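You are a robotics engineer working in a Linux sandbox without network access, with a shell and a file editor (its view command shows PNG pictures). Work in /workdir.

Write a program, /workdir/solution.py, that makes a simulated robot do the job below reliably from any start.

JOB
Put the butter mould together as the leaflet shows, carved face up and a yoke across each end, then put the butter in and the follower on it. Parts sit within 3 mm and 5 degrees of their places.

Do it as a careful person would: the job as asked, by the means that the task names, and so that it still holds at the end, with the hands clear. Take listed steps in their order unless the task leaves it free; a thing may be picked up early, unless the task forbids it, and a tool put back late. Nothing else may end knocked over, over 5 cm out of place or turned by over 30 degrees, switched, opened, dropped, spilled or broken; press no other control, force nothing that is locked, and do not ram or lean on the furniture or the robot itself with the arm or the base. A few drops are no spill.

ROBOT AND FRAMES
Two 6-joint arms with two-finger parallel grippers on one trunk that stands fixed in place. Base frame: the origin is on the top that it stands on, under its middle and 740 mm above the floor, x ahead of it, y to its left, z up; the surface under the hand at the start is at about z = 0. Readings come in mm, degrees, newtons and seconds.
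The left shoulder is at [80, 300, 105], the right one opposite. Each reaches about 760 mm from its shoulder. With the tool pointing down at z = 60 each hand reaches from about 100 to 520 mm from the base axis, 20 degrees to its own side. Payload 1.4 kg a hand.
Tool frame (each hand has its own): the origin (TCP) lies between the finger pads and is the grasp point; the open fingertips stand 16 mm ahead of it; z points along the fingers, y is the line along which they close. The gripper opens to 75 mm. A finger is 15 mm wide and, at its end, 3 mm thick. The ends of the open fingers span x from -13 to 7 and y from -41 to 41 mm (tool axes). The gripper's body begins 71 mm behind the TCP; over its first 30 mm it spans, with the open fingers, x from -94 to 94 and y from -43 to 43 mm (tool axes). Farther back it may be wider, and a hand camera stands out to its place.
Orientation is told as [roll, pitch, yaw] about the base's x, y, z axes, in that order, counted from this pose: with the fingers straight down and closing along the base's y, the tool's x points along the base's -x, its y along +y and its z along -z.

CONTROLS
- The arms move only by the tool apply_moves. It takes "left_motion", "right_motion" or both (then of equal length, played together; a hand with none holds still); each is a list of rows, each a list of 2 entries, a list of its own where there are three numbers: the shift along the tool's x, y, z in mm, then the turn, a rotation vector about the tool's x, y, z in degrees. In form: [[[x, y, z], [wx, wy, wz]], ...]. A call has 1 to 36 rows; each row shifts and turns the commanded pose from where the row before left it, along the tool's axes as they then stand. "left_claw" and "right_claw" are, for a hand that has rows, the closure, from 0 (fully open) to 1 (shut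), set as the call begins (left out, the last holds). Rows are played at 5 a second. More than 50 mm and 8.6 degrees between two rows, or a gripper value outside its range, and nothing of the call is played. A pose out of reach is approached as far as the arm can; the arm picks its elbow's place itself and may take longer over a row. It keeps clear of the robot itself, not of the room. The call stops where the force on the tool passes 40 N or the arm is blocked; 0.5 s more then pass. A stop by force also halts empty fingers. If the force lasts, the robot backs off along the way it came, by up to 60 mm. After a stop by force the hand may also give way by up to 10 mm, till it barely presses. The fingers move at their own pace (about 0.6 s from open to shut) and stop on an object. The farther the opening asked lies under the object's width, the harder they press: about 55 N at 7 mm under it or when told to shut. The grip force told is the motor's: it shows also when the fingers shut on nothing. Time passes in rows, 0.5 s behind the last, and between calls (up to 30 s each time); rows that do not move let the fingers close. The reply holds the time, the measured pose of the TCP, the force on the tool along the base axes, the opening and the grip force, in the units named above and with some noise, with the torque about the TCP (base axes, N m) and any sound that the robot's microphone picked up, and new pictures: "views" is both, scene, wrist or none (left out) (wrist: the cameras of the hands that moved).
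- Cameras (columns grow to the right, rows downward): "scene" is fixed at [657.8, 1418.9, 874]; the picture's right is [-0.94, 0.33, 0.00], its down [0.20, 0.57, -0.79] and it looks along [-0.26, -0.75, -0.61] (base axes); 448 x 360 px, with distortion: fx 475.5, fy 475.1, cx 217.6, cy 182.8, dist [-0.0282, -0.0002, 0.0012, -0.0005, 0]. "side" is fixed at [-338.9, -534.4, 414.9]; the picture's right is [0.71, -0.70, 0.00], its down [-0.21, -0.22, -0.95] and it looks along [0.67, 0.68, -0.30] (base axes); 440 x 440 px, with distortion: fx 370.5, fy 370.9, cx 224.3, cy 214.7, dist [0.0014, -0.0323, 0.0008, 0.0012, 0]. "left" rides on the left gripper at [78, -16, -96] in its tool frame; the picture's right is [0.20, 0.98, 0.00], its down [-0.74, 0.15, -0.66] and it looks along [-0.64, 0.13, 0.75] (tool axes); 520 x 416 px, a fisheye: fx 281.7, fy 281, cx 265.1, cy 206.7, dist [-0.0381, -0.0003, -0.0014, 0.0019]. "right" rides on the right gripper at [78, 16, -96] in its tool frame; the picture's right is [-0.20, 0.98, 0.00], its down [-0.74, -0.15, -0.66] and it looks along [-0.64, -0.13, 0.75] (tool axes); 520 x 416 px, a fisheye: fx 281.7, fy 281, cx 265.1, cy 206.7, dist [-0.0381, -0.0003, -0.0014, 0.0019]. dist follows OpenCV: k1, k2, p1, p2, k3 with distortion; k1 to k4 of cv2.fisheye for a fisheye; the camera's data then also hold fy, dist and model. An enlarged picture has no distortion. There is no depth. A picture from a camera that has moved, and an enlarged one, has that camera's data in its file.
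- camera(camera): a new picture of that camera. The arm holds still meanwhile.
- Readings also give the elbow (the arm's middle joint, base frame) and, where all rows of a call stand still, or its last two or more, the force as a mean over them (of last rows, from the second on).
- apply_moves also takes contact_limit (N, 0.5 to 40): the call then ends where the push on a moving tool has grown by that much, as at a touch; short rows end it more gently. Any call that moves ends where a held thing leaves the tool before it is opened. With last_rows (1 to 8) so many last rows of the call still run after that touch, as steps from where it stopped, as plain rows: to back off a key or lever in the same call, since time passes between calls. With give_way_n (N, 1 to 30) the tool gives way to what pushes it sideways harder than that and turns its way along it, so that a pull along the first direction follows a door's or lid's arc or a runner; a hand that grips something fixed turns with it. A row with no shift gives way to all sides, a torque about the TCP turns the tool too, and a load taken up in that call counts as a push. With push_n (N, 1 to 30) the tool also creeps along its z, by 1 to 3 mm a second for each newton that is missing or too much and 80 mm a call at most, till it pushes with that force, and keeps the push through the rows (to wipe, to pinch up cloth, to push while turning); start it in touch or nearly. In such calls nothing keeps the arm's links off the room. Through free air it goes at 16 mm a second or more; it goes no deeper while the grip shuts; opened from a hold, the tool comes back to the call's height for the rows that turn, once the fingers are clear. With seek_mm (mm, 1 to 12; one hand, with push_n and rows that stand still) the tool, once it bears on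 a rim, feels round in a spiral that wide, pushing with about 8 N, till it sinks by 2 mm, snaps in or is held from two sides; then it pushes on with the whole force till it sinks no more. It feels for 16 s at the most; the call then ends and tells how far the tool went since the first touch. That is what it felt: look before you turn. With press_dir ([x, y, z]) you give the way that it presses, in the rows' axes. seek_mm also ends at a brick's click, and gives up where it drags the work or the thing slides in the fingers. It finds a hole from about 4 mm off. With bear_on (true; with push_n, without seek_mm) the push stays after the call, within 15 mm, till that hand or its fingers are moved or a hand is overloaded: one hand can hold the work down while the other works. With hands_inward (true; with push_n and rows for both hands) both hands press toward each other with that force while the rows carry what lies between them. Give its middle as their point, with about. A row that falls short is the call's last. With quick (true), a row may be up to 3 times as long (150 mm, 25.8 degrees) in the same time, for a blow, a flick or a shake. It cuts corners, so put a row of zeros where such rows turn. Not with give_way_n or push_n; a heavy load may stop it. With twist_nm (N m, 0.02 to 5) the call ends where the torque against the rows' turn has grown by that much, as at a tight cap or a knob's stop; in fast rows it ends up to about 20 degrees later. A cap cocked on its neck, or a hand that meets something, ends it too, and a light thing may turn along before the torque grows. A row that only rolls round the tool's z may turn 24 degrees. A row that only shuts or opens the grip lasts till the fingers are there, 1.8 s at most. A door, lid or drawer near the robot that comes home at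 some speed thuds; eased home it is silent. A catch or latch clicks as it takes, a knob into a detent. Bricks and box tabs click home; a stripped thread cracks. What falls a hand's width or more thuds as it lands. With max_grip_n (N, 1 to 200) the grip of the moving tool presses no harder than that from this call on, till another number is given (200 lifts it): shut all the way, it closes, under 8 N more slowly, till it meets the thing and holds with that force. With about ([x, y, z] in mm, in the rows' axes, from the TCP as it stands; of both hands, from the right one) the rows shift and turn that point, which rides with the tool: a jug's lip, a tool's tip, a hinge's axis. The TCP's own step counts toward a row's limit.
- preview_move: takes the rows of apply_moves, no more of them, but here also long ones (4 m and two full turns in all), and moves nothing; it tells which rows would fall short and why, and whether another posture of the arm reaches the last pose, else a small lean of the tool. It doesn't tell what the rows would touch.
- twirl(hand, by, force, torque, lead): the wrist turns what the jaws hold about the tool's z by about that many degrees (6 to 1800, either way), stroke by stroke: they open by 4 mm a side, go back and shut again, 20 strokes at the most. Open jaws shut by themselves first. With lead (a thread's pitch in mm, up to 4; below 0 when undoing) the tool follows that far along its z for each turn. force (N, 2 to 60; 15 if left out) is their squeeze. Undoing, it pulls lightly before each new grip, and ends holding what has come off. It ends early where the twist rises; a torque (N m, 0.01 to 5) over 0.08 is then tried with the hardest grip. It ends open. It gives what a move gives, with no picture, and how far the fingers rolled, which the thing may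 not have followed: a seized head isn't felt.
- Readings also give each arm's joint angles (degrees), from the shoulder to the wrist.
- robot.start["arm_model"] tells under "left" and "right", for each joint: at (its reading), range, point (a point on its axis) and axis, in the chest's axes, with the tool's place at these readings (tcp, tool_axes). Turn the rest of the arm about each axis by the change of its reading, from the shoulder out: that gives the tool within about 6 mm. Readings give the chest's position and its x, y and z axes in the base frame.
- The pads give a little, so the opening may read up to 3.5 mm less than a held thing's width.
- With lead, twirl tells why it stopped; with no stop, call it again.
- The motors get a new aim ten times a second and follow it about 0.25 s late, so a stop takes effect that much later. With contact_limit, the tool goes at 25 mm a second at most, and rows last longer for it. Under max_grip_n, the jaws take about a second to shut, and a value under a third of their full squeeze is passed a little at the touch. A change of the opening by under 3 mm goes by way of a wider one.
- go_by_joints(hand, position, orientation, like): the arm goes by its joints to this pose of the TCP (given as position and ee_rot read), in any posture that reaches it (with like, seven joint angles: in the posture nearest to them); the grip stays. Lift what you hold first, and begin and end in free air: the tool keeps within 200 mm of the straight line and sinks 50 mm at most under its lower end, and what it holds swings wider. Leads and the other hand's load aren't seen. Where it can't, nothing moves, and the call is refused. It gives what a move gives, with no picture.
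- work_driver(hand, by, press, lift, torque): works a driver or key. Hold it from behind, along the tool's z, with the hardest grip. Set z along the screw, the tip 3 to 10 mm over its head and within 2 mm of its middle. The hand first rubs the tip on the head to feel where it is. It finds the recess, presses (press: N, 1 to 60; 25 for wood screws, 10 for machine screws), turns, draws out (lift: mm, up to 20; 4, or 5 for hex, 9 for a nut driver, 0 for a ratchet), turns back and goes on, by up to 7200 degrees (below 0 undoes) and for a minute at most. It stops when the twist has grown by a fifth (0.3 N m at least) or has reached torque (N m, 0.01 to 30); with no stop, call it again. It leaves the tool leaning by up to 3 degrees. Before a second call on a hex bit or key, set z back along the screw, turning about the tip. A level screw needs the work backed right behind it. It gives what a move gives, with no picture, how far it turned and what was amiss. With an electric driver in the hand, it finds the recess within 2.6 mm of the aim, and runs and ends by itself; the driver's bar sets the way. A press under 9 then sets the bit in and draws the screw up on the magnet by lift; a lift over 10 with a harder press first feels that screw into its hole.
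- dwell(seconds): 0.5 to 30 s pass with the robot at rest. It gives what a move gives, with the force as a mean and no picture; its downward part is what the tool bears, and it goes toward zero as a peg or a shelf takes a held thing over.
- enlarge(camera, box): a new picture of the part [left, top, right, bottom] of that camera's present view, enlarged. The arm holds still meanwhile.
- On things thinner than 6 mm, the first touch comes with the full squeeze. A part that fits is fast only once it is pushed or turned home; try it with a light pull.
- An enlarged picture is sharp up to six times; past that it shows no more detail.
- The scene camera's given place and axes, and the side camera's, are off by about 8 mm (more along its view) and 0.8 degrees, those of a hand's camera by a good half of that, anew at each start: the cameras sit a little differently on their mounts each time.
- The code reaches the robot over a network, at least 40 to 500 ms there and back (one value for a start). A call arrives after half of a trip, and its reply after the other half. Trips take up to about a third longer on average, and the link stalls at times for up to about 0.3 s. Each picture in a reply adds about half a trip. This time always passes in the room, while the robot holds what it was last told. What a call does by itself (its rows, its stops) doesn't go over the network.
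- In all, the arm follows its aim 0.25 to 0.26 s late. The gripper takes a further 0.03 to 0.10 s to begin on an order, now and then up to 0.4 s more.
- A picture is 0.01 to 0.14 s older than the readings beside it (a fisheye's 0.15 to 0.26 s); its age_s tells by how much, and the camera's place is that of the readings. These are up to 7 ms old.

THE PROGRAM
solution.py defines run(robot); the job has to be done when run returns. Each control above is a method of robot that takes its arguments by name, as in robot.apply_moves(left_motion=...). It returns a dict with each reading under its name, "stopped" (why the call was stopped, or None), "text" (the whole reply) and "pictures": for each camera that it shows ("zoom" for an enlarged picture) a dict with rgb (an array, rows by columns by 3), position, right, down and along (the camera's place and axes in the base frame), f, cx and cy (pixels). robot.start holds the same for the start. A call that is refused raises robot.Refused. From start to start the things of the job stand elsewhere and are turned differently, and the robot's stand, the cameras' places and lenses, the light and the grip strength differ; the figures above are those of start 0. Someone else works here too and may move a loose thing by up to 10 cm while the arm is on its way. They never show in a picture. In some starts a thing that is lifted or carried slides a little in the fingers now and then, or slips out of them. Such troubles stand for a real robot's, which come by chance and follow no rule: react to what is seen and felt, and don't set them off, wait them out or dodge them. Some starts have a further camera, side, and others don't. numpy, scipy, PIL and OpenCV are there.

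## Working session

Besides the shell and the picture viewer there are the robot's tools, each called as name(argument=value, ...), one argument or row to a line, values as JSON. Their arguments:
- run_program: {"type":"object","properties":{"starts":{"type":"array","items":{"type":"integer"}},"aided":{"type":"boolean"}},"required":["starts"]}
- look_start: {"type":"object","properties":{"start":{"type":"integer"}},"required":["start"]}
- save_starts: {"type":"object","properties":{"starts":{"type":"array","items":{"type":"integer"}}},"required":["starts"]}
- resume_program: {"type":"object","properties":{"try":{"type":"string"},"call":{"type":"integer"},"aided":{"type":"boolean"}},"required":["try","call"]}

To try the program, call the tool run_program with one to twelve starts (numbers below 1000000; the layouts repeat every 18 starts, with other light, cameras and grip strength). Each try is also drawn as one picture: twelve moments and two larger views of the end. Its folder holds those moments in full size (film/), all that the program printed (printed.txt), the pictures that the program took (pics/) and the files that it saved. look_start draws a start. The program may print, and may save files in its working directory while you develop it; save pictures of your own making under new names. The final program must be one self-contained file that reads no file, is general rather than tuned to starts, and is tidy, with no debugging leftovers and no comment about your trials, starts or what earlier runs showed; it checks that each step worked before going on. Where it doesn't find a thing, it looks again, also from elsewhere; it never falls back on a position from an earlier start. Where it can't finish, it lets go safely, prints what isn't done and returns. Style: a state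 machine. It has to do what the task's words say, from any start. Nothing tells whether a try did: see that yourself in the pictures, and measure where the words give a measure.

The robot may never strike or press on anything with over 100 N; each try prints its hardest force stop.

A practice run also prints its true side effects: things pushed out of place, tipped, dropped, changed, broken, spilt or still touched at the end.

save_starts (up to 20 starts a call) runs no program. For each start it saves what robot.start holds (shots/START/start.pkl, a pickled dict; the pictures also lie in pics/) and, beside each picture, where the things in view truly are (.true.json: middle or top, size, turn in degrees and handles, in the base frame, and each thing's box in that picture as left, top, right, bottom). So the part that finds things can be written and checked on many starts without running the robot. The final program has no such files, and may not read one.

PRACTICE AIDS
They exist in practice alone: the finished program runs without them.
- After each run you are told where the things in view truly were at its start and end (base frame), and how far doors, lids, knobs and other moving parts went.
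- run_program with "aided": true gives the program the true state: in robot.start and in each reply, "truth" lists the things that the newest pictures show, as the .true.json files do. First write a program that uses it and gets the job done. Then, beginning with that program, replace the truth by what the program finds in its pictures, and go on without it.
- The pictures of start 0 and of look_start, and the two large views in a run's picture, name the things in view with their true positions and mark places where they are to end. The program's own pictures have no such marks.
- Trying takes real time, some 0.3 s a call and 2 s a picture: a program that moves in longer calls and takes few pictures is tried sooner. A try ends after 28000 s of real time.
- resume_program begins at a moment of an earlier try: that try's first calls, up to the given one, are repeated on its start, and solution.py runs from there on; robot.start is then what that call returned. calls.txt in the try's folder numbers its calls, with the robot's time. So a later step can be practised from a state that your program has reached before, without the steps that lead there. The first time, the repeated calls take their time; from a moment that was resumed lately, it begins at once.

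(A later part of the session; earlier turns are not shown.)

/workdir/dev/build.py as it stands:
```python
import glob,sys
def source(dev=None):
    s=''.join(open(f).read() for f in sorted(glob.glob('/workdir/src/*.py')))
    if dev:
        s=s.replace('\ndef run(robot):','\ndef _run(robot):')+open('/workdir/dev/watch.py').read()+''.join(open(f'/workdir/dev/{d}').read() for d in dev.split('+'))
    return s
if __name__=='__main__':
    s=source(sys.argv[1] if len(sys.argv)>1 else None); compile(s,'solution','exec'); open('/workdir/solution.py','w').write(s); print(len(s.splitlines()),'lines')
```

```bash
cd /workdir; wc -l src/*.py; cat dev/mock2.py; cat /tmp/ed.py
```

```text
   204 src/a_geometry.py
   129 src/b_things.py
    73 src/c_kinematics.py
   252 src/d_vision.py
   184 src/d_vision2.py
    93 src/e_belief.py
   206 src/f_arm.py
   200 src/g_scene.py
   331 src/h_plan.py
    68 src/i_search.py
   483 src/j_job.py
  2223 total
"""kinematic mock with faked vision: checks the logic only"""
from lib import *
import build,os
os.chdir('/tmp'); M={}; exec(compile(build.source('trace.py'),'solution','exec'),M)
def go(s):
    st=pickle.load(open(f'/workdir/shots/{s}/start.pkl','rb')); TS=true_scene(s); job=[]
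    def study(self,arm,*focus):
        job[:]=[self]; self.n=getattr(self,'n',0)+1; self.table.limit=TS.table.limit; self.table.votes[:]=1
        if self.n>3:
            for t,u in zip(self.things,TS.things):
                if t.lost and t.local is None: self.belief.place(t,None,u.local,spread(1,1)); t.lost=False
        arm.landmarks+=1; return self.things
    M["Scene"].splay=lambda *a:0; M["Scene"].study=study; M['Scene'].find_fallen=lambda *a:False; M['Scene'].track=lambda *a,**k:True; M['Arm'].picture=lambda s:None; M['Arm'].may_stand_at=fake_oracle
    class R:
        Refused=RuntimeError; start=st; cmd={h:tool_reading(st,h) for h in HANDS}; w={h:75 for h in HANDS}; t=0; K={h:Kinematics(st,h) for h in HANDS}; pics=0; low=99
        def __getattr__(s,n):
            def f(**k):
                r=dict(st,stopped=None,text='every row is in reach',pictures={})
                for i,h in enumerate(HANDS):
                    if n=='apply_moves' and h+'_motion' in k:
                        assert 0<len(k[h+'_motion'])<=36; R.t+=len(k[h+'_motion'])/5+.8; R.pics+=k['views']=='wrist'
                        arm=job[0].arms[i]
                        if h+'_claw' in k:
                            s.w[h]=75*(1-k[h+'_claw'])
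                            if s.w[h]==0: s.w[h]=min((t for t in job[0].things if t.kind.width),key=lambda t:np.linalg.norm(apply(t.pose(),(0,0,t.kind.holds[0][1]))-s.cmd[h][:3,3])).kind.width-1
                        for a,b in k[h+'_motion']:
                            assert np.linalg.norm(a)<50 and np.linalg.norm(b)<8.6,(a,b)
                            s.cmd[h]=s.cmd[h]@from_twist(np.r_[a,np.array(b)*DEG]); room=s.K[h].solve(s.cmd[h])[1]
                            if room<0: print('  room',room.round(1),M['_ST']['calls'])
                            g=gap_to(job[0].solids(without=[t for t in job[0].things if job[0].known(t) and np.linalg.norm(t.pose()[:2,3]-s.cmd[h][:2,3])<55 and t.kind.width]),apply(s.cmd[h],hand_points(s.w[h])))
                            if g<-1.5: P=apply(s.cmd[h],hand_points(s.w[h])); print('  gap',round(g,1),M['_ST']['calls'],[(t.kind.name,hand_points(s.w[h])[t.shape.distance(apply(inverse(t.pose()),P)).argmin()]) for t in job[0].things if gap_to([(t.shape,t.pose())],P)==g])
                    T=s.cmd[h]; r[h+'_position']=T[:3,3]; r[h+'_ee_rot']=Rotation.from_matrix(T[:3,:3]@DOWN).as_euler('xyz',degrees=True); r[h+'_grip_width']=s.w[h]; r['t']=R.t; r[h+'_contact_force']=[0,0,5]
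                return r
            return f
    M['_ST']['calls']=0; M['run'](R()); print(s,'sim time %.0f'%R.t,'pics',R.pics)
for s in sys.argv[1:]: go(int(s))
def sub(f,a,b):
    f='/workdir/'+f; s=open(f).read(); assert s.count(a)==1,(f,a,s.count(a)); open(f,'w').write(s.replace(a,b))
def between(f,a,b,new):
    f='/workdir/'+f; s=open(f).read(); i=s.index(a); j=s.index(b,i) if b else len(s); open(f,'w').write(s[:i]+new+s[j:])
```

```bash
cd /workdir; cat src/j_job.py
```

```text
# ---------------------------------------------------------------- setting a part into its seat

BITE = 3.5      # how far below the rim the leading corner is led, so that the part bears lightly on the rim
HALFWAY = 26    # the height at which an end board that has missed a dado shows it, and is not yet wedged


class Fitting:
    """Brings a held part into its seat. A corner goes in first and feels for the walls, and then the part is righted."""

    def __init__(self, scene, plan, attempt=0):
        self.scene, self.plan, self.arm, self.leads = scene, plan, plan.arm, plan.part.kind.leads
        outward = np.sign(plan.goal[:2, 3] @ plan.goal[:2, :2])
        corners = itertools.product(*([way * lead.outward] if lead.outward else [1, -1] for way, lead in zip(outward, self.leads)))
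        rated = sorted(((self.arm.solve(self.waiting(corner))[1], corner) for corner in corners), reverse=True)
        self.corner = rated[attempt % max(sum(room > 2 for room, _ in rated), 1)][1]
        self.trim, self.target, self.rubbed = np.zeros(3), None, False

    def seat(self):
        return self.scene.base.pose() @ self.plan.goal

    def aim(self, height, shifts=(0, 0), tilts=(0, 0), corner=None, swivel=0):
        """The tool's pose with the leading corner so high above its seat and so far beyond its walls."""
        corner = corner or self.corner
        part = self.seat() @ flat(*np.multiply(corner, shifts), height, swivel)
        for axis, way, lead, tilt in zip((X, Y), corner, self.leads, tilts):
            edge = pose(way * lead.half * axis + lead.level * Z)
            part = part @ edge @ turn(np.cross(Z, axis), way * tilt) @ inverse(edge)
        return part @ inverse(self.plan.part.local)

    def waiting(self, corner=None):
        along, across = self.leads
        return self.aim(along.rim + HOVER, (-along.back, -across.back), (along.tilt, across.tilt), corner)

    def height(self):
        return (inverse(self.seat()) @ self.plan.part.pose())[2, 3]

    def lead(self, wanted, pace, rounds=1):
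        """Moves on from the last target. Where the soft joints leave the part behind, the target is set farther."""
        middle = apply(self.plan.part.local, self.leads[1].level * Z)
        for _ in range(rounds):
            start, self.target = self.target, pose(self.trim) @ wanted
            self.arm.glide([self.target], pace, start)
            behind = (apply(wanted, middle) - apply(self.arm.tool.pose(), middle)) * (1, 1, 0)
            if np.linalg.norm(behind) < 0.9:
                return
            self.trim = np.clip(self.trim + 0.8 * behind, -6, 6)

    def rub(self, radius):
        """Feels round in a spiral, bearing lightly on whatever holds the part up, so that it may drop in."""
        height, phases = self.height() - 2.5, np.linspace(0, 1, 25)
        self.trim, self.rubbed, start = np.zeros(3), True, self.target
        spiral = [self.aim(height, radius * np.sin(np.pi * phase) ** 0.5 * rot(Z * 6 * np.pi * phase)[:2, 0], swivel=np.sin(10 * np.pi * phase))
                  for phase in phases[:-1]]
        self.target = spiral[-1]
        self.arm.glide(spiral, 6, start)

    def held_up(self, level):
        excess = self.height() - max(level + 2.5, 1.3)
        return excess > 3.5 or excess > 0 and self.arm.bearing > 7

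    def lower(self, height):
        """Goes straight down, warily at first, and gives up where the part stays held up."""
        start = self.height() - 4.5
        for level in np.linspace(start, height, 2 + int(abs(start - height) / 10))[start < height + 3:]:
            self.trim /= 2
            self.lead(self.aim(level), 3)
            if self.held_up(level) and not self.rubbed:
                self.rub(5)
                self.lead(self.aim(level), 3)
            if self.held_up(level) and self.height() > 3:
                raise Setback(f"the {self.plan.part.kind.name} did not go in")

    def find_dados(self):
        """An edge of an end board that has missed its dado tips the side board outward. A swivel lets that fall back over it."""
        for swivel in (3, 5, 0):
            self.scene.belief.loosen(self.scene.base, NUDGED)
            self.scene.study(self.arm)
            if self.scene.splay(self.arm) < 3:
                return
            self.arm.glide([self.aim(HALFWAY + 6, swivel=way * swivel) for way in (1, -1, 0)], 1.2)
            self.target = self.aim(HALFWAY + 6)
            self.lead(self.aim(HALFWAY), 2, 2)
        raise Setback("the end board has missed a dado and pushes the side boards apart")

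    def run(self):
        (along, across), kind = self.leads, self.plan.part.kind
        first, second = along.rim - BITE, across.rim - BITE
        tilted, rolled, push = (along.tilt, across.tilt), (0, across.tilt), along.push / 2 if first == second else 0
        self.lead(self.aim(first, (-along.back, -across.back), tilted), 3)
        self.lead(self.aim(first, (along.push, -across.back), tilted), 1.5, 3)
        self.lead(self.aim(first, (along.push, -across.back), rolled), 1.5)
        self.lead(self.aim(second, (push, -across.back), rolled), 3)
        self.lead(self.aim(second, (push, across.push), rolled), 1.5, 4)
        self.lead(self.aim(second, (push, across.push)), 2.5, 3)
        self.lead(self.aim(second - 2, (push, across.push / 2)), 2.5)
        if kind is END:
            self.lower(HALFWAY)
            self.find_dados()
        self.lower(kind.drop or -2.5)


# ---------------------------------------------------------------- the job

PATIENCE = 14   # setbacks in a row after which the job is given up


State = Enum("State", "SEARCH CHOOSE CALIBRATE APPROACH DRAG GRIP OFFER RECEIVE CARRY INSERT SET_DOWN RELEASE TAMP INSPECT RECOVER FINISH DONE")


class Job:
    """Each state is a method that does one step, checks it and names the next state."""

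    def __init__(self, robot):
        self.robot, self.scene = robot, Scene(robot)
        self.planner = Planner(self.scene)
        self.lookout = Lookout(self.scene, self.planner)
        self.arm, self.plan, self.onward = self.scene.arms[0], None, None
        self.looks = 0          # in the present search
        self.attempts = 0       # with the present grip
        self.setbacks = 0       # since a part last went into its place
        for arm in self.scene.arms:
            self.scene.study(arm)

    def run(self):
        state = State.SEARCH
        for _ in range(900):
            try:
                state = getattr(self, state.name.lower())()
            except (Setback, self.robot.Refused) as trouble:
                print(f"{state.name.lower()}: {trouble}")
                self.setbacks += 1
                state = State.DONE if state is State.FINISH else State.RECOVER if self.setbacks < PATIENCE + 4 else State.FINISH
            if state is State.DONE:
                return
        self.finish()

    # ------------------------------------------------------------ helpers

    def go(self, arm, joints, **options):
        way = self.planner.way(arm, joints, arm.load(), theirs=self.scene.other(arm).joints)
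        if way is None:
            raise Setback(f"there is no clear way for the {arm.hand} arm")
        arm.travel(way, **options)

    def park(self, arm):
        if np.abs(arm.joints - arm.rest).max() > 5:
            self.go(arm, arm.rest)

    def use(self, arm):
        self.arm = arm
        self.park(self.scene.other(arm))

    def look_around(self, arms, *focus):
        view = self.lookout.next_view(arms, self.arm)
        if view is None:
            return []
        self.use(view[0])
        self.arm.travel(view[1], opening=None if self.arm.held else NARROW, look=True)
        return self.scene.study(self.arm, *focus)

    def waiting_parts(self):
        """The parts of the kind that the leaflet has next."""
        for kind in LEAFLET_ORDER:
            parts = [thing for thing in self.scene.things if thing.kind is kind and thing.seat is None]
            if parts:
                return parts
        return []

    def missing(self, thing, fallen_at=None):
        """Starts a search for a thing that is not where it was, or for the holder that has gone with it."""
        if fallen_at is None and isinstance(thing.parent, Thing):
            thing, fallen_at = (thing.parent, None) if thing.parent.lost else (thing, thing.pose()[:3, 3])
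        self.scene.lose(thing, fallen_at)
        self.lookout.suspect(thing.pose()[:3, 3])
        self.looks = 0
        return State.SEARCH

    def check_hold(self):
        """Looks how the part sits in the hand, and gives all that was seen."""
        arm, part = self.arm, self.arm.held
        seen = self.scene.study(arm)
        if not arm.clasps(self.plan.width) or part not in seen:
            self.scene.belief.loosen(part, arm.sliding())
            raise Setback(f"the {part.kind.name} is not in the hand as it should be")
        return seen

    def sits(self, part):
        """Whether the part is in a seat. If so, it is booked there."""
        for seat, goal in self.scene.free_seats(part.kind):
            if self.scene.misfit(part, goal) < part.kind.slack:
                self.scene.belief.place(part, self.scene.base, goal, FLAT_ON_TOP)
                part.seat, part.fallen, self.setbacks = seat, False, 0
                return True
        return False

    # ------------------------------------------------------------ states

    def search(self):
        scene = self.scene
        lost = [thing for thing in scene.things if thing.lost]
        needed = [thing for thing in lost if not thing.kind.rack or scene.riders(thing)]
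        if not lost or self.looks >= (24 if needed else 3):
            return State.CARRY if self.plan and self.plan.arm.held else State.CHOOSE
        vanished = [part for thing in needed if thing.local is not None for part in [thing, *scene.riders(thing)] if part.kind.seats]
        if self.looks == 9 and vanished and not scene.base.lost and not scene.strays():
            return self.missing(vanished[0], vanished[0].pose()[:3, 3])
        self.looks += 1
        self.look_around([self.arm] if self.arm.held and self.looks < 6 else scene.arms)
        for part in scene.strays():
            if len(scene.snapshots) >= 3 and not scene.find_fallen(part) and len(scene.snapshots) > 9:
                self.looks = 24
        return State.SEARCH

    def choose(self):
        self.plan, self.attempts, parts = None, 0, self.waiting_parts()
        if not parts or self.setbacks >= PATIENCE:
            return State.FINISH
        for stray in self.scene.strays():
            self.setbacks += PATIENCE // 3
            return self.missing(stray)
        name, parts = parts[0].kind.name, [part for part in parts if self.scene.known(part)]
        if not parts or self.scene.base.lost:
            self.looks, self.setbacks = 0, self.setbacks + PATIENCE // 3
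            self.lookout.begin()
            raise Setback(f"the {'base' if parts else name} has not been found")
        fallen = [part for part in parts if part.fallen]
        if any(map(self.sits, fallen)):
            return State.CHOOSE
        self.plan = next(filter(None, map(self.planner.tamping, fallen)), None)
        if self.plan:
            return State.TAMP
        self.plan = (self.planner.choose(fallen) or self.planner.choose([part for part in parts if not part.fallen])
                     or next(filter(None, map(self.planner.drag, fallen)), None))
        if self.plan is None:
            self.lookout.suspect(parts[0].pose()[:3, 3])
            self.look_around(self.scene.arms)
            raise Setback(f"there is no way to take the {name} to its place")
        return State.CALIBRATE

    def calibrate(self):
        """An arm whose camera has seen little is not known well enough to grip. It takes a look at the base first."""
        self.lookout.suspect(self.scene.base.pose()[:3, 3])
        for arm in [self.scene.other(self.plan.arm)] * self.plan.righting + [self.plan.arm]:
            for _ in range(3):
                if arm.landmarks < 2:
                    self.look_around([arm])
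        return State.APPROACH

    def approach(self):
        plan, scene = self.plan, self.scene
        arm, part, before = plan.arm, plan.part, plan.part.pose()
        self.use(arm)
        above = self.planner.aloft(arm, arm.solve(before @ plan.grip)[0], hand_points(WIDEST))
        self.go(arm, above, opening=plan.opening, look=True)
        scene.study(arm)
        for thing in (part, scene.base):
            if not scene.known(thing):
                return self.missing(thing)
        if np.linalg.norm(part.pose()[:3, 3] - before[:3, 3]) > 20:
            return State.CHOOSE
        if not plan.width:
            return State.DRAG
        if not plan.righting:
            self.plan = self.planner.best(part, part.pose(), [(plan.seat, plan.goal)], [arm])
        return State.GRIP if self.plan else State.CHOOSE

    def drag(self):
        """Presses lightly on the part and draws it along. Where it has got to is then looked at anew."""
        arm, plan = self.arm, self.plan
        first, last = plan.part.pose() @ plan.grip, plan.goal @ plan.grip
        arm.travel([arm.solve(raised(first, 20))[0]], 25)
        arm.settle(raised(first, 12))
        arm.glide([raised(first, -4), raised(last, -4), raised(last, 25)], 5)
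        self.setbacks += 2
        return self.missing(plan.part, plan.goal[:3, 3])

    def grip(self):
        """Comes down along the faces that the pads are to take, with a last look on the way."""
        arm, plan, scene = self.arm, self.plan, self.scene
        part, before = plan.part, plan.part.pose()
        across = (before @ plan.grip)[:3, 1]
        up = unit(Z - across[2] * across)
        lift = (apply(before, part.shape.corners) @ up).max() + 8 - (apply(before @ plan.grip, finger_points(plan.width)) @ up).min()
        arm.travel([arm.solve(pose(lift * up) @ before @ plan.grip)[0]], 25, opening=plan.opening, look=True)
        if part.parent:
            scene.belief.loosen(part, spread([2, 0, 0], [1, 0, 0]))
        if part not in scene.study(arm, part):
            return self.missing(part)
        if np.linalg.norm(part.pose()[:3, 3] - before[:3, 3]) > 10:
            return State.CHOOSE
        taking = part.pose() @ plan.grip
        if part.fallen or plan.opening < plan.width + 14:
            arm.settle(pose((lift - 3) * up) @ taking)
        arm.glide([pose((lift - 3) * up) @ taking, taking], 7)
        arm.grip(0, part.kind.squeeze)
        if not arm.clasps(plan.width):
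            raise Setback(f"the fingers did not close on the {part.kind.name}")
        if part.parent:
            scene.belief.loosen(part.parent, NUDGED)
        scene.attach(part, arm.tool, GRIPPED)
        arm.held = part
        arm.glide([raised(arm.tool.pose(), 24)], 7)
        return State.CARRY

    def offer(self):
        """Holds the part out to the other hand."""
        giver, part = self.arm, self.plan.part
        giver.travel([self.planner.aloft(giver, giver.joints, giver.load())], look=True)
        self.check_hold()
        self.onward = self.planner.handover(giver, self.plan.width)
        if self.onward is None:
            return State.SET_DOWN
        self.go(giver, giver.solve(self.onward.goal @ inverse(part.local))[0], pace=30)
        self.scene.belief.loosen(giver.linkage, np.diag(JOINT_DOUBT ** 2) / 4)
        giver.landmarks = 0
        return State.RECEIVE

    def receive(self):
        """The other hand takes the part, and only then the first lets go."""
        giver, plan, scene = self.arm, self.onward, self.scene
        taker, part = plan.arm, plan.part
        self.go(taker, taker.solve(backed(part.pose() @ plan.grip, 70))[0], opening=plan.opening, look=True)
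        scene.study(taker, part)
        taker.glide([backed(part.pose() @ plan.grip, 42)], look=True)
        if part not in scene.study(taker, part):
            raise Setback(f"the {taker.hand} hand does not see the {part.kind.name} where it is held out")
        taker.settle(backed(part.pose() @ plan.grip, 36))
        taker.glide([part.pose() @ plan.grip], 5)
        taker.grip(0, part.kind.squeeze)
        if not taker.clasps(plan.width):
            raise Setback(f"the {taker.hand} hand did not close on the {part.kind.name}")
        scene.attach(part, taker.tool, GRIPPED + spread(1.3, 2))
        giver.held, taker.held, width = None, part, self.plan.width
        plan.seat, plan.goal = self.scene.free_seats(part.kind)[0]
        self.arm, self.plan, self.onward, self.attempts = taker, plan, None, 0
        giver.grip(min(width + 14, WIDEST))
        giver.glide([backed(giver.tool.pose(), 35)], 6)
        return State.CARRY

    def carry(self):
        arm, part, scene = self.plan.arm, self.plan.part, self.scene
        self.use(arm)
        if self.attempts > 4 or self.setbacks >= PATIENCE or scene.base.lost:
            return State.SET_DOWN
        if self.plan.seat is None:
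            return State.OFFER if self.plan.righting else State.SET_DOWN
        plan = (self.planner.best(part, None, [(self.plan.seat, self.plan.goal)], [arm])
                or self.planner.best(part, None, self.scene.free_seats(part.kind), [arm]))
        if plan is None:
            return State.SET_DOWN
        self.plan, before = plan, Fitting(scene, plan, self.attempts).waiting()
        self.go(arm, self.planner.aloft(arm, arm.solve(before)[0], arm.load()), look=True)
        if scene.base not in self.check_hold():
            return self.missing(scene.base)
        if np.linalg.norm(Fitting(scene, plan, self.attempts).waiting()[:3, 3] - before[:3, 3]) > 30:
            return State.CARRY
        return State.INSERT

    def insert(self):
        """Fits the part into its seat, and looks whether it is there before the hand lets go."""
        arm, part, scene = self.arm, self.plan.part, self.scene
        fitting = Fitting(scene, self.plan, self.attempts)
        arm.travel([arm.solve(raised(fitting.waiting(), 4))[0]], 25, look=True)
        if scene.base not in self.check_hold():
            raise Setback("the base is not where it was")
        arm.settle(fitting.waiting())
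        fitting.run()
        scene.belief.loosen(scene.base, NUDGED)
        scene.belief.loosen(part, arm.sliding() / 25)
        arm.glide([arm.tool.pose()], look=True)
        if self.attempts < 3:
            self.check_hold()
            if scene.misfit(part, raised(self.plan.goal, part.kind.drop)) > part.kind.slack + 1.2:
                raise Setback(f"the {part.kind.name} is not in its seat yet")
        return State.RELEASE

    def set_down(self):
        """Lays the part on a free spot or, where that fails again and again, lowers it right where it is."""
        arm, plan, part = self.arm, self.plan, self.plan.part
        if self.attempts > 6 or self.setbacks > PATIENCE + 1:
            plan.seat, plan.goal = None, raised(part.pose(), -lowest(part.shape, part.pose()[None])[0])
        else:
            if plan.seat is not None or plan.goal is None or self.attempts:
                self.planner.failures.append(plan)
                way_out = self.planner.to_table(arm, not plan.righting)
                if way_out is None:
                    raise Setback(f"there is no free spot for the {part.kind.name}")
                plan.seat, plan.goal = None, way_out.goal
            self.go(arm, arm.solve(raised(plan.goal, 20) @ inverse(part.local))[0], look=True)
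            self.scene.study(arm)
        with suppress(Setback):
            arm.glide([raised(plan.goal, -2) @ inverse(part.local)], 4, contact_limit=15)
        arm.glide([arm.tool.pose()])
        return State.RELEASE

    def release(self):
        arm, plan, part, scene = self.arm, self.plan, self.plan.part, self.scene
        tips = apply(arm.tool.pose(), finger_points(arm.opening))[:, 2].min()
        top = apply(part.pose(), part.shape.corners)[:, 2].max()
        arm.held, part.fallen = None, tilt_of(part.pose()) > 5 or part.pose()[2, 3] > 6
        if plan.seat is None:
            scene.attach(part, None, spread([2, 2, 1], [0.5, 0.5, 2]))
        else:
            scene.belief.place(part, scene.base, plan.goal, LET_GO)
        arm.grip(plan.width + (5 if part.kind is YOKE else 14))
        arm.glide([raised(arm.tool.pose(), top - tips + 8)], 7)
        if plan.seat is None:
            return State.CHOOSE
        self.plan = self.planner.tamping(part) or plan
        return State.INSPECT if self.plan is plan else State.TAMP

    def tamp(self):
        """The butter falls the last of its way and may catch on the walls, so the shut fingertips follow it down."""
        arm, plan, scene = self.plan.arm, self.plan, self.scene
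        self.use(arm)
        self.go(arm, arm.solve(raised(scene.base.pose() @ plan.goal @ plan.grip, 40))[0], opening=0, look=True)
        scene.study(arm)
        down = scene.base.pose() @ plan.goal @ plan.grip
        with suppress(Setback):
            arm.glide([raised(down, 30), down, down], 5, contact_limit=20)
        arm.glide([raised(down, 30)])
        scene.belief.place(plan.part, scene.base, plan.goal, LET_GO)
        return State.INSPECT

    def inspect(self):
        """Looks from two sides whether the part sits, and afresh from elsewhere if it does not seem to."""
        arm, part, scene = self.arm, self.plan.part, self.scene
        arm.travel([self.planner.aloft(arm, arm.solve(raised(arm.tool.pose(), 15))[0], arm.load())], opening=WIDEST, look=True)
        views = [part in scene.study(arm, part)]
        self.lookout.focus(part)
        for look in range(4):
            if look == 2:
                scene.belief.place(part, scene.base, self.plan.goal, LET_GO)
                views = []
            views.append(part in self.look_around(scene.arms, part))
            if sum(views) > 1 and self.sits(part):
                return State.SEARCH
        self.setbacks += 1
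        print(f"inspect: the {part.kind.name} does not sit in its place")
        if not any(views):
            return self.missing(part, part.pose()[:3, 3])
        scene.attach(part, None, spread(1.5, 1.5))
        return State.SEARCH

    def recover(self):
        """Gets the hands clear after a setback, and goes on with what is still held."""
        arm, other, plan = self.arm, self.scene.other(self.arm), self.plan
        self.attempts += 1
        if self.onward:
            self.planner.failures.append(self.onward)
            self.onward = None
        if np.linalg.norm(other.tool.pose()[:3, 3] - arm.tool.pose()[:3, 3]) < 110:
            other.grip(min(other.opening + 14, WIDEST))
            other.glide([backed(other.tool.pose(), 35)], 6)
        if arm.held and arm.clasps(plan.width):
            low = apply(arm.held.pose(), arm.held.shape.corners)[:, 2].min()
            if plan.seat is not None and np.linalg.norm((self.scene.base.pose() @ plan.goal - arm.held.pose())[:2, 3]) < 25:
                self.scene.belief.loosen(self.scene.base, NUDGED)
                self.scene.belief.loosen(arm.held, arm.sliding())
                arm.glide([raised(arm.tool.pose(), max(plan.goal[2, 3] + arm.held.kind.leads[0].rim + HOVER - low, 0))], 7)
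            return State.CARRY
        part, place, arm.held = arm.held, arm.moment_ago(), None
        if part:
            self.missing(part, place)
        elif plan:
            self.planner.failures.append(plan)
        self.plan = None
        arm.grip(min(arm.opening + 20, WIDEST))
        arm.travel([self.planner.aloft(arm, arm.joints, arm.load())], 15)
        return State.SEARCH

    def finish(self):
        left = [thing.kind.name for thing in self.scene.things if thing.kind.seats and thing.seat is None]
        print("Not in place: " + ", ".join(left) if left else "The mould is together, with the butter and the follower in it.")
        for arm in self.scene.arms:
            self.park(arm)
        return State.DONE


def run(robot):
    Job(robot).run()
```

```bash
cd /workdir; cat src/f_arm.py src/g_scene.py
```

```text
# ---------------------------------------------------------------- an arm

JOINT_DOUBT = np.array([0.5, 0.6, 0.9, 2.3, 2.3, 2.5])     # degrees between a joint and its reading
WOBBLE = spread(1.0, 0.22)      # what steady offsets leave unexplained of the tool's pose
FRICTION = np.array([0.1, 0.23, 0.22, 0.66, 0.74, 0.55])   # degrees by which a moving joint trails its command
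SLID = spread([4, 0.5, 4], [1, 5, 1])   # how a part may slide and turn between the pads
WIDEST = 75


class Setback(Exception):
    """A step did not go as planned."""


def surface_points(shape, spacing):
    """Points over a shape's surface, about so far apart."""
    lattice = box(*(np.linspace(a, b, int((b - a) / spacing) + 2) for a, b in zip(shape.low, shape.high)))
    depth = shape.distance(lattice)
    return np.vstack([lattice[(depth > -spacing / 2) & (depth < 0.01)], shape.points[::int(spacing / 3)], shape.corners])


FINGER_POINTS = surface_points(FINGERS[1], 7)
BODY_POINTS = np.vstack([surface_points(PALM, 18), surface_points(CAMERA_CASE, 18)])


def finger_points(opening):
    finger = FINGER_POINTS + (0, opening / 2, 0)
    return np.vstack([finger, finger * (1, -1, 1)])


def hand_points(opening):
    return np.vstack([finger_points(opening), BODY_POINTS])


def hub(joints):
    """The posture with the same swivel and roll in which the hand is high up and drawn in."""
    return joints * (1, 0, 0, 0, 0, 1) + (0, -8, 78, 72, 90, 0)


class Arm:
    """Moves one arm through joint readings, and keeps its frames in the belief up to date."""

    def __init__(self, robot, belief, hand):
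        self.robot, self.belief, self.hand = robot, belief, hand
        self.kinematics = Kinematics(robot.start, hand)
        self.rest = hub(np.array([55 * np.sign(self.kinematics.foot[1]) * self.kinematics.signs[0], 0, 0, 0, 0, 0]))
        self.foot, self.linkage, self.tool, self.camera = Frame(), Linkage(self.kinematics), Frame(), Frame()
        self.command = self.reading = tool_reading(robot.start, hand)
        self.held, self.calibrated = None, False
        self.trail = [self.command]     # the poses of the last call
        self.landmarks = 0      # how often its camera has measured a large thing
        self.shot = robot.start["pictures"][hand]
        self.lens = Lens(self.shot)
        axes = Rotation.from_matrix(np.column_stack([self.shot[way] for way in ("right", "down", "along")]))
        belief.place(self.foot, None, np.eye(4), spread(20, 0.5))
        belief.place(self.linkage, self.foot, self.reading, np.diag(JOINT_DOUBT ** 2))
        belief.place(self.tool, self.linkage, np.eye(4), WOBBLE)
        belief.place(self.camera, self.tool, inverse(self.reading) @ pose(self.shot["position"], axes.as_matrix()), spread(5, 0.45))
        self.note(robot.start)
        belief.fuse(self.linkage, belief.ground, Fit(self.reading, spread(1, 0), np.zeros(6), 1), spread([2, 2, 3], 0))

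    @property
    def joints(self):
        return self.linkage.readings

    def note(self, reply):
        reading = tool_reading(reply, self.hand)
        moved = to_twist(inverse(self.reading) @ reading)
        keep = np.exp(-np.linalg.norm(moved * (1, 1, 1, 200, 200, 200)) / 250)
        self.belief.loosen(self.tool, (1 - keep ** 2) * WOBBLE, keep)
        self.tool.local = from_twist(keep * to_twist(self.tool.local))
        self.reading, self.opening, self.bearing = reading, reply[self.hand + "_grip_width"], reply[self.hand + "_contact_force"][2]
        self.linkage.readings = self.kinematics.solve(reading)[0]
        self.linkage.nudge(0)
        self.shot = (reply.get("pictures") or {}).get(self.hand)

    def solve(self, T):
        """The joint readings at which the tool truly stands at T, and the room left to the limits."""
        return self.kinematics.solve(inverse(self.foot.local) @ T @ inverse(self.tool.local), self.linkage.offsets)

    def tool_at(self, joints):
        return self.foot.local @ self.kinematics.tool(joints + self.linkage.offsets) @ self.tool.local

    def steps(self, waypoints, pace):
        """Poses to command along straight lines between the joint waypoints, at most pace mm apart."""
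        poses = []
        for a, b in zip(waypoints, waypoints[1:]):
            probes = [self.kinematics.tool(q) for q in np.linspace(a, b, 7)]
            moves = np.array([to_twist(inverse(A) @ B) for A, B in zip(probes, probes[1:])]) * 6
            shift, swing = np.linalg.norm(moves[:, :3], axis=1).max(), np.linalg.norm(moves[:, 3:], axis=1).max()
            count = int(np.ceil(max(shift / pace, swing / DEG / min(pace / 4, 7.5), 1e-9)))
            poses += [self.kinematics.tool(q) for q in np.linspace(a, b, count + 1)[1:]]
        return poses

    @staticmethod
    def rows(poses):
        twists = [to_twist(inverse(A) @ B) for A, B in zip(poses, poses[1:])]
        return [[twist[:3].tolist(), (twist[3:] / DEG).tolist()] for twist in twists]

    def cramp(self, T):
        """Asks the robot about the way down to this pose. A cost: zero with room to spare, infinite where the hand meets its body."""
        now, goal = self.kinematics.solve(self.command)[0], self.solve(raised(T, 60))[0]
        path = np.vstack([np.linspace(a, b, 6)[1:] for a, b in ((now, hub(now)), (hub(now), hub(goal)), (hub(goal), goal))])
        inward = unit((self.kinematics.foot - T[:3, 3]) * (1, 1, 0))
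        joints = [self.solve(pose(margin * inward + height * Z) @ T)[0] + offsets
                  for margin in (3, 12) for height in (60, 40, 20, 0) for offsets in (0, self.linkage.offsets)]
        reply = self.robot.preview_move(**{self.hand + "_motion": self.rows([self.command, *map(self.kinematics.tool, [*path, *joints])])})
        short = [int(row) - len(path) for row in re.findall(r"\d+", reply["text"].split("(")[0]) if int(row) > len(path)]
        return 0 if not short else 3 if min(short) > len(joints) / 2 else np.inf

    def play(self, poses, opening=None, look=False, **options):
        """Commands the poses, one a row. Raises a Setback where the arm is stopped or falls short."""
        if opening is not None:
            options[self.hand + "_claw"] = float(np.clip(1 - opening / WIDEST, 0, 1))
        poses = list(poses) or [self.command]
        poses += poses[-1:] * (2 if look else 0)
        for first in range(0, len(poses), 36):
            part = poses[first:first + 36]
            self.trail = [self.command] + part
            options[self.hand + "_motion"] = self.rows(self.trail)
            reply = self.robot.apply_moves(views="wrist" if look and first + 36 >= len(poses) else "none", **options)
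            self.command = part[-1]
            self.note(reply)
            trouble = reply["stopped"] or next((key for key in reply if "out of reach" in key), None)
            if trouble:
                self.command = self.reading
                raise Setback(f"the {self.hand} arm was stopped: {trouble}")

    def travel(self, waypoints, pace=40, **options):
        """Goes through free air. A command that has come to lie far from the reading is set back onto it."""
        self.play(self.steps([self.kinematics.solve(self.command)[0], *waypoints], pace), **options)
        lead = to_twist(inverse(self.reading) @ self.command)
        if np.linalg.norm(lead[:3]) > 7 or np.linalg.norm(lead[3:]) > 3 * DEG:
            self.command = self.reading

    def glide(self, targets, pace=8, start=None, **options):
        """Leads the tool along straight lines through the poses, each joint commanded ahead by its friction."""
        here = self.tool.pose() if start is None else start
        joints, poses = self.solve(here)[0], []
        lead = np.clip(self.kinematics.solve(self.command)[0] - joints, -FRICTION, FRICTION)
        for target in targets:
            twist = to_twist(inverse(here) @ target)
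            count = 1 + int(max(np.linalg.norm(twist[:3]), 2 * np.linalg.norm(twist[3:]) / DEG) / pace)
            for share in np.linspace(0, 1, count + 1)[1:]:
                following, room = self.solve(here @ from_twist(share * twist))
                if room < -3:
                    raise Setback(f"the {self.hand} arm cannot reach that far")
                lead, joints = np.clip(lead + 3 * (following - joints), -FRICTION, FRICTION), following
                poses.append(self.kinematics.tool(np.clip(joints + lead, *(self.kinematics.limits + (0.3, -0.3)).T)))
            here = target
        self.play(poses, **options)

    def settle(self, T, **options):
        """Comes to rest at the pose by a dying tremor, which leaves no joint stuck short of its command."""
        patterns = np.array(list(itertools.product((1, -1), repeat=6))) * FRICTION
        calmest = patterns[np.linalg.norm(patterns @ self.kinematics.jacobian(self.joints).T * (1, 1, 2, 90, 90, 90), axis=1).argmin()]
        tremor = np.outer(np.linspace(3.4, 0.7, 12) * (-1) ** np.arange(12), calmest)
        joints = np.clip(self.solve(T)[0] + np.pad(tremor, ((0, 2), (0, 0))), *(self.kinematics.limits + (0.3, -0.3)).T)
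        self.play([*self.steps([self.kinematics.solve(self.command)[0], joints[0]], 15), *map(self.kinematics.tool, joints[1:])], **options)
        self.command = self.command @ from_twist(0.7 * to_twist(inverse(self.command) @ self.reading))

    def grip(self, opening, squeeze=200):
        self.play([self.command] * 3, opening, max_grip_n=squeeze)

    def clasps(self, width):
        return abs(self.opening - width + 1.5) < 3.5

    def pads(self):
        """The middle of the pads in the axes of what they hold."""
        return inverse(self.held.local) @ pose(PAD * Z)

    def sliding(self):
        return adjoint(self.pads()) @ SLID @ adjoint(self.pads()).T

    def moment_ago(self):
        """Where the hand was half a second before its last call ended."""
        places = np.array(self.trail)[:, :3, 3]
        return places[max(np.linalg.norm(places - self.reading[:3, 3], axis=1).argmin() - 3, 0)]

    def limbs(self, joints):
        """Points along the middle of its links."""
        links = self.kinematics.chain(joints)[1]
        return np.linspace(links[1:4], links[2:5], 6).reshape(-1, 3)

    def load(self):
        """Points on the hand and on what it holds, in the tool's axes."""
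        held = [apply(self.held.local, np.vstack([self.held.shape.corners, self.held.shape.points[::12]]))] if self.held else []
        return np.vstack([hand_points(self.opening), *held])

    def picture(self):
        """The picture from where the arm stands. The fingers in it tell where the camera sits."""
        if self.shot is None:
            self.shot = self.robot.camera(camera=self.hand)["pictures"][self.hand]
        if not self.calibrated and self.opening > 60:
            expected, covariance = self.belief.expect(self.tool, self.camera)
            roots = Shape.of(box((-94, 9), (-70, 70), (-101, -42)))
            picture = Picture(self.shot["rgb"], self.lens, self.lens.clear_view([(roots, expected)]))
            fit = picture.fit(Shape.joined(finger_solids(self.opening)), expected, covariance, dark=True)
            if fit and fit.quality > 0.6:
                self.belief.fuse(self.tool, self.camera, fit, spread(0.4, 0.5))
                self.calibrated = True
        return Picture(self.shot["rgb"], self.lens, self.clear_view(self.opening))

    def clear_view(self, opening):
        return self.lens.clear_view(hand_solids(opening, inverse(self.camera.local))[:3])


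# ---------------------------------------------------------------- the scene

FIT_NOISE = spread(0.25, 0.12)
FLAT_ON_TOP = spread([0.6, 0.6, 0.3], [0.3, 0.3, 0.5])      # a part in its holder or on its seat
NUDGED = spread([1.5, 1.5, 0], [0, 0, 0.8])                 # a thing on the table after it was touched
SHIFTED = spread([9, 9, 0], [0, 0, 6])                      # one that has been pushed
LET_GO = spread(2, 2)                                       # a part that has been let go over its seat
ASTRAY = spread(4, 4)                                       # one that has missed it
GRIPPED = spread([0.5, 2, 0.5], [2, 0.5, 2])                # one on which the pads have just closed


class Thing(Frame):
    def __init__(self, kind):
        self.kind, self.shape = kind, kind.shape
        self.lost = True        # its place is not known, or it is no longer there
        self.fallen = False     # it may lie anyhow
        self.seat = None        # the number of the seat that it has been put on


class Scene:
    """Finds the things in the hands' pictures and keeps track of them."""

    def __init__(self, robot):
        self.belief, self.table = Belief(), Tabletop()
        self.arms = [Arm(robot, self.belief, hand) for hand in HANDS]
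        self.base = Thing(BASE)
        self.things = [self.base]
        for kind in (SIDE_HOLDER, END_HOLDER):
            holder = Thing(kind)
            self.things.append(holder)
            for place in kind.rack[1]:
                self.things.append(Thing(kind.rack[0]))
                self.things[-1].lost = False
                self.belief.place(self.things[-1], holder, place, FLAT_ON_TOP)
        self.things += [Thing(kind) for kind in (PRINT, FOLLOWER, BUTTER, YOKE, YOKE)]
        self.snapshots, self.eye = [], Frame()      # pictures since a part fell, and a frame for their cameras

    def other(self, arm):
        return self.arms[arm is self.arms[0]]

    def standing(self):
        return [thing for thing in self.things if thing.parent is None and not thing.lost]

    def strays(self):
        """Fallen parts that have yet to be found. They may hide other things."""
        return [thing for thing in self.things if thing.lost and thing.fallen]

    def known(self, thing):
        return not any(getattr(link, "lost", False) for link in thing.lineage())

    def riders(self, thing):
        return [other for other in self.things if other.parent is thing and not other.lost]

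    def bulk(self, thing):
        """Its shape with all that stands in it."""
        return Shape.joined([(thing.shape, np.eye(4))] + [(rider.shape, rider.local) for rider in self.riders(thing)])

    def solids(self, viewer=np.eye(4), without=()):
        return [(thing.shape, inverse(viewer) @ thing.pose()) for thing in self.things if self.known(thing) and thing not in without]

    def track(self, picture, arm, thing):
        """Refines the pose of a thing with its riders. False if it is not there; None if it is out of view."""
        shape, group = self.bulk(thing), [thing, *self.riders(thing)]
        other = self.other(arm)
        others = self.solids(arm.camera.pose(), group) + hand_solids(other.opening, inverse(arm.camera.pose()) @ other.tool.pose())
        expected, covariance = self.belief.expect(thing, arm.camera)
        points = apply(expected, shape.points[::5])
        hidden = first_hits(others, unit(points))[0] < np.linalg.norm(points, axis=1) - 15
        in_view = np.mean(picture.shows(points) & ~hidden)
        doubt, distance = np.sqrt(np.trace(covariance[:3, :3])), np.linalg.norm(expected[:3, 3])
        if in_view < np.interp(doubt, (4, 12), (0.15, 0.6)) or distance > 300 + 2.5 * shape.radius:
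            return None
        leeway = arm.sliding() if thing is arm.held else ASTRAY if thing.parent or thing.fallen else SHIFTED
        covariance = 1.5 * covariance + spread(0.7, 0.3)
        fit = picture.fit(shape, expected, covariance, others)
        if fit is None:
            return None
        if fit.quality < 0.8:
            loose = thing is arm.held and hidden.mean() < 0.1
            guesses = {angle: expected @ arm.pads() @ turn(Y, angle) @ inverse(arm.pads()) for angle in range(-60, 61, 10)} if loose else {0: expected}
            fits = {angle: picture.fit(shape, guess, covariance + leeway + spread(2, 0), others) for angle, guess in guesses.items()}
            merit, angle = max((second.quality - abs(angle) / 800 if second else 0, angle) for angle, second in fits.items())
            if merit > max(fit.quality + 0.08, 0.6):
                fit = fits[angle]
                if loose:
                    self.belief.place(thing, arm.tool, arm.camera.local @ fit.pose, leeway + GRIPPED)
        if fit.quality < (0.7 if self.strays() else 0.5) or thing is not arm.held and picture.colour(shape, fit.pose, others)[0] < 0.6:
            return False if in_view > 0.5 and not self.strays() else None
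        noise = FIT_NOISE * (3 if len(group) > 1 else 1)
        for frame, doubt in ((thing, leeway), (arm.linkage, np.diag(JOINT_DOUBT ** 2) / 4)):
            if self.belief.surprise(thing, arm.camera, fit, noise) > 3.5:
                self.belief.loosen(frame, doubt)
        self.belief.fuse(thing, arm.camera, fit, noise)
        arm.landmarks += thing.kind in (BASE, SIDE_HOLDER) and in_view > 0.3
        return True

    def splay(self, arm):
        """By how many degrees the side boards lean apart."""
        picture, total = arm.picture(), 0
        for board in (rider for rider in self.riders(self.base) if rider.kind is SIDE):
            expected, covariance = self.belief.expect(board, arm.camera)
            fit = picture.fit(board.shape, expected, covariance + spread(0.3, [4, 0, 0]), self.solids(arm.camera.pose(), [board]))
            if fit and fit.quality > 0.5:
                total -= to_twist(inverse(expected) @ fit.pose)[3] / DEG
        return total

    def misfit(self, part, goal):
        """How far a corner of the part lies from where it would with the part at this goal on the base."""
        return np.linalg.norm(apply(part.pose() - self.base.pose() @ goal, part.shape.corners), axis=1).max()

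    def detect(self, picture, arm, thing, overhead):
        """Looks for a lost thing anywhere on the table in this picture. What was thought to stand in its place is lost in turn."""
        shape, camera = self.bulk(thing), arm.camera.pose()
        lying = spread([8, 8, 5], [7, 7, 6]) if thing.kind is BUTTER else spread([8, 8, 0.3], [0.2, 0.2, 6])
        viewing = self.belief.expect(self.belief.ground, arm.camera)[1]
        others, fits = self.solids(camera), []
        for T in overhead.spot(shape)[:3]:
            if picture.resembles(thing.kind, shape, inverse(camera) @ T, others):
                carry = adjoint(inverse(T))
                fit = picture.fit(shape, inverse(camera) @ T, lying + carry @ viewing @ carry.T, others)
                if fit and fit.quality > 0.62 and picture.resembles(thing.kind, shape, fit.pose, others) and picture.knob(thing.kind, fit.pose) >= 0:
                    fits.append((fit, T))
        if fits:
            fit, T = max(fits, key=lambda entry: entry[0].quality)
            seen = camera @ fit.pose
            self.belief.place(thing, None, flat(*seen[:2, 3], 0, yaw_of(seen)), lying + spread([40, 40, 0], [0, 0, 10]))
            self.belief.fuse(thing, arm.camera, fit, 3 * FIT_NOISE)
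            for other in self.standing():
                other.lost = gap_to([(shape, thing.pose())], apply(other.pose(), other.shape.points)) < -8
            thing.lost = False
        return bool(fits)

    def free_seats(self, kind):
        """The numbers of the seats that are left for parts of this kind, each with a pose on the base."""
        taken = [thing.seat for thing in self.things if thing.kind is kind]
        return [(seat, goal) for seat, goals in enumerate(kind.seats) if seat not in taken for goal in goals]

    def find_fallen(self, part):
        """Looks for a fallen part in the last pictures together: the more there have been, the wider and more leniently."""
        views, more = [Clues(*snapshot, self.solids()) for snapshot in self.snapshots[-5:]], len(self.snapshots) - 3
        back = self.table.limit[np.abs(Tabletop.YS - part.local[1, 3]) < 120].min(initial=650) + 15
        hints = [self.base.pose() @ goal for _, goal in self.free_seats(part.kind)]
        found = locate(part.kind, views, part.local, 60 + 15 * more, back, hints, max(0.78 - 0.03 * more, 0.66))
        if found:
            self.belief.place(part, None, found[0], spread(6, 6))
            for view, fit in zip(views, found[1]):
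                if fit and fit.quality > 0.6:
                    self.belief.place(self.eye, None, view.camera, spread(1.5, 0.3))
                    self.belief.fuse(part, self.eye, fit, FIT_NOISE)
            self.bed(part)
            part.lost = False
        return bool(found)

    def bed(self, part):
        """A fallen part that is about as low as the table rests on it, and lies flat unless it clearly leans."""
        T, shape, doubt = part.pose(), part.shape, spread(2, 1.5)
        if lowest(shape, T[None])[0] < 5:
            levelled = T @ poses_from(Rotation.align_vectors([T[2, :3]], [nearest_axis(T[2, :3])])[0].as_matrix()[None], shape.middle, 0)[0]
            if np.abs(apply(T, shape.corners) - apply(levelled, shape.corners)).max() < 3.2:
                T, doubt = levelled, spread([2, 2, 0.3], [0.3, 0.3, 1.5])
            T = raised(T, -lowest(shape, T[None])[0])
        carry = adjoint(pose(rotation=T[:3, :3].T))
        self.belief.place(part, None, T, carry @ doubt @ carry.T)

    def lose(self, thing, fallen_at=None):
        """Notes that a thing is not where it was, and where it may have fallen."""
        if fallen_at is not None:
            self.belief.place(thing, None, pose(fallen_at, thing.pose()[:3, :3]), ASTRAY)
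            thing.fallen, thing.seat = True, None
        thing.lost = True
        if thing.fallen:
            self.snapshots = []

    def attach(self, thing, parent, doubt):
        """From now on the thing moves with this parent."""
        self.belief.place(thing, parent, inverse(parent.pose()) @ thing.pose() if parent else thing.pose(), doubt)

    def study(self, arm, *focus):
        """Tracks what stands on the table, what is held and what is in focus, and looks for what is lost. Gives what it saw."""
        picture, standing = arm.picture(), self.standing()
        struck = [rider for thing in standing for rider in self.riders(thing)] if self.strays() else []
        seen = []
        for thing in dict.fromkeys(filter(None, [*standing, *struck, arm.held, *focus])):
            found = self.known(thing) and self.track(picture, arm, thing)
            if found:
                seen.append(thing)
            elif found is False and thing in standing:
                self.lose(thing)
        self.snapshots += [(picture, arm.camera.pose())] * bool(self.strays())
        overhead = None
        for thing in self.things:
            if thing.lost and not thing.fallen:
                overhead = overhead or Overhead(picture, arm.camera.pose(), self.solids(arm.camera.pose()))
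                if self.detect(picture, arm, thing, overhead):
                    overhead = None
                    seen.append(thing)
        self.table.learn(picture, arm.camera.pose(), self.solids(arm.camera.pose()))
        return seen
```

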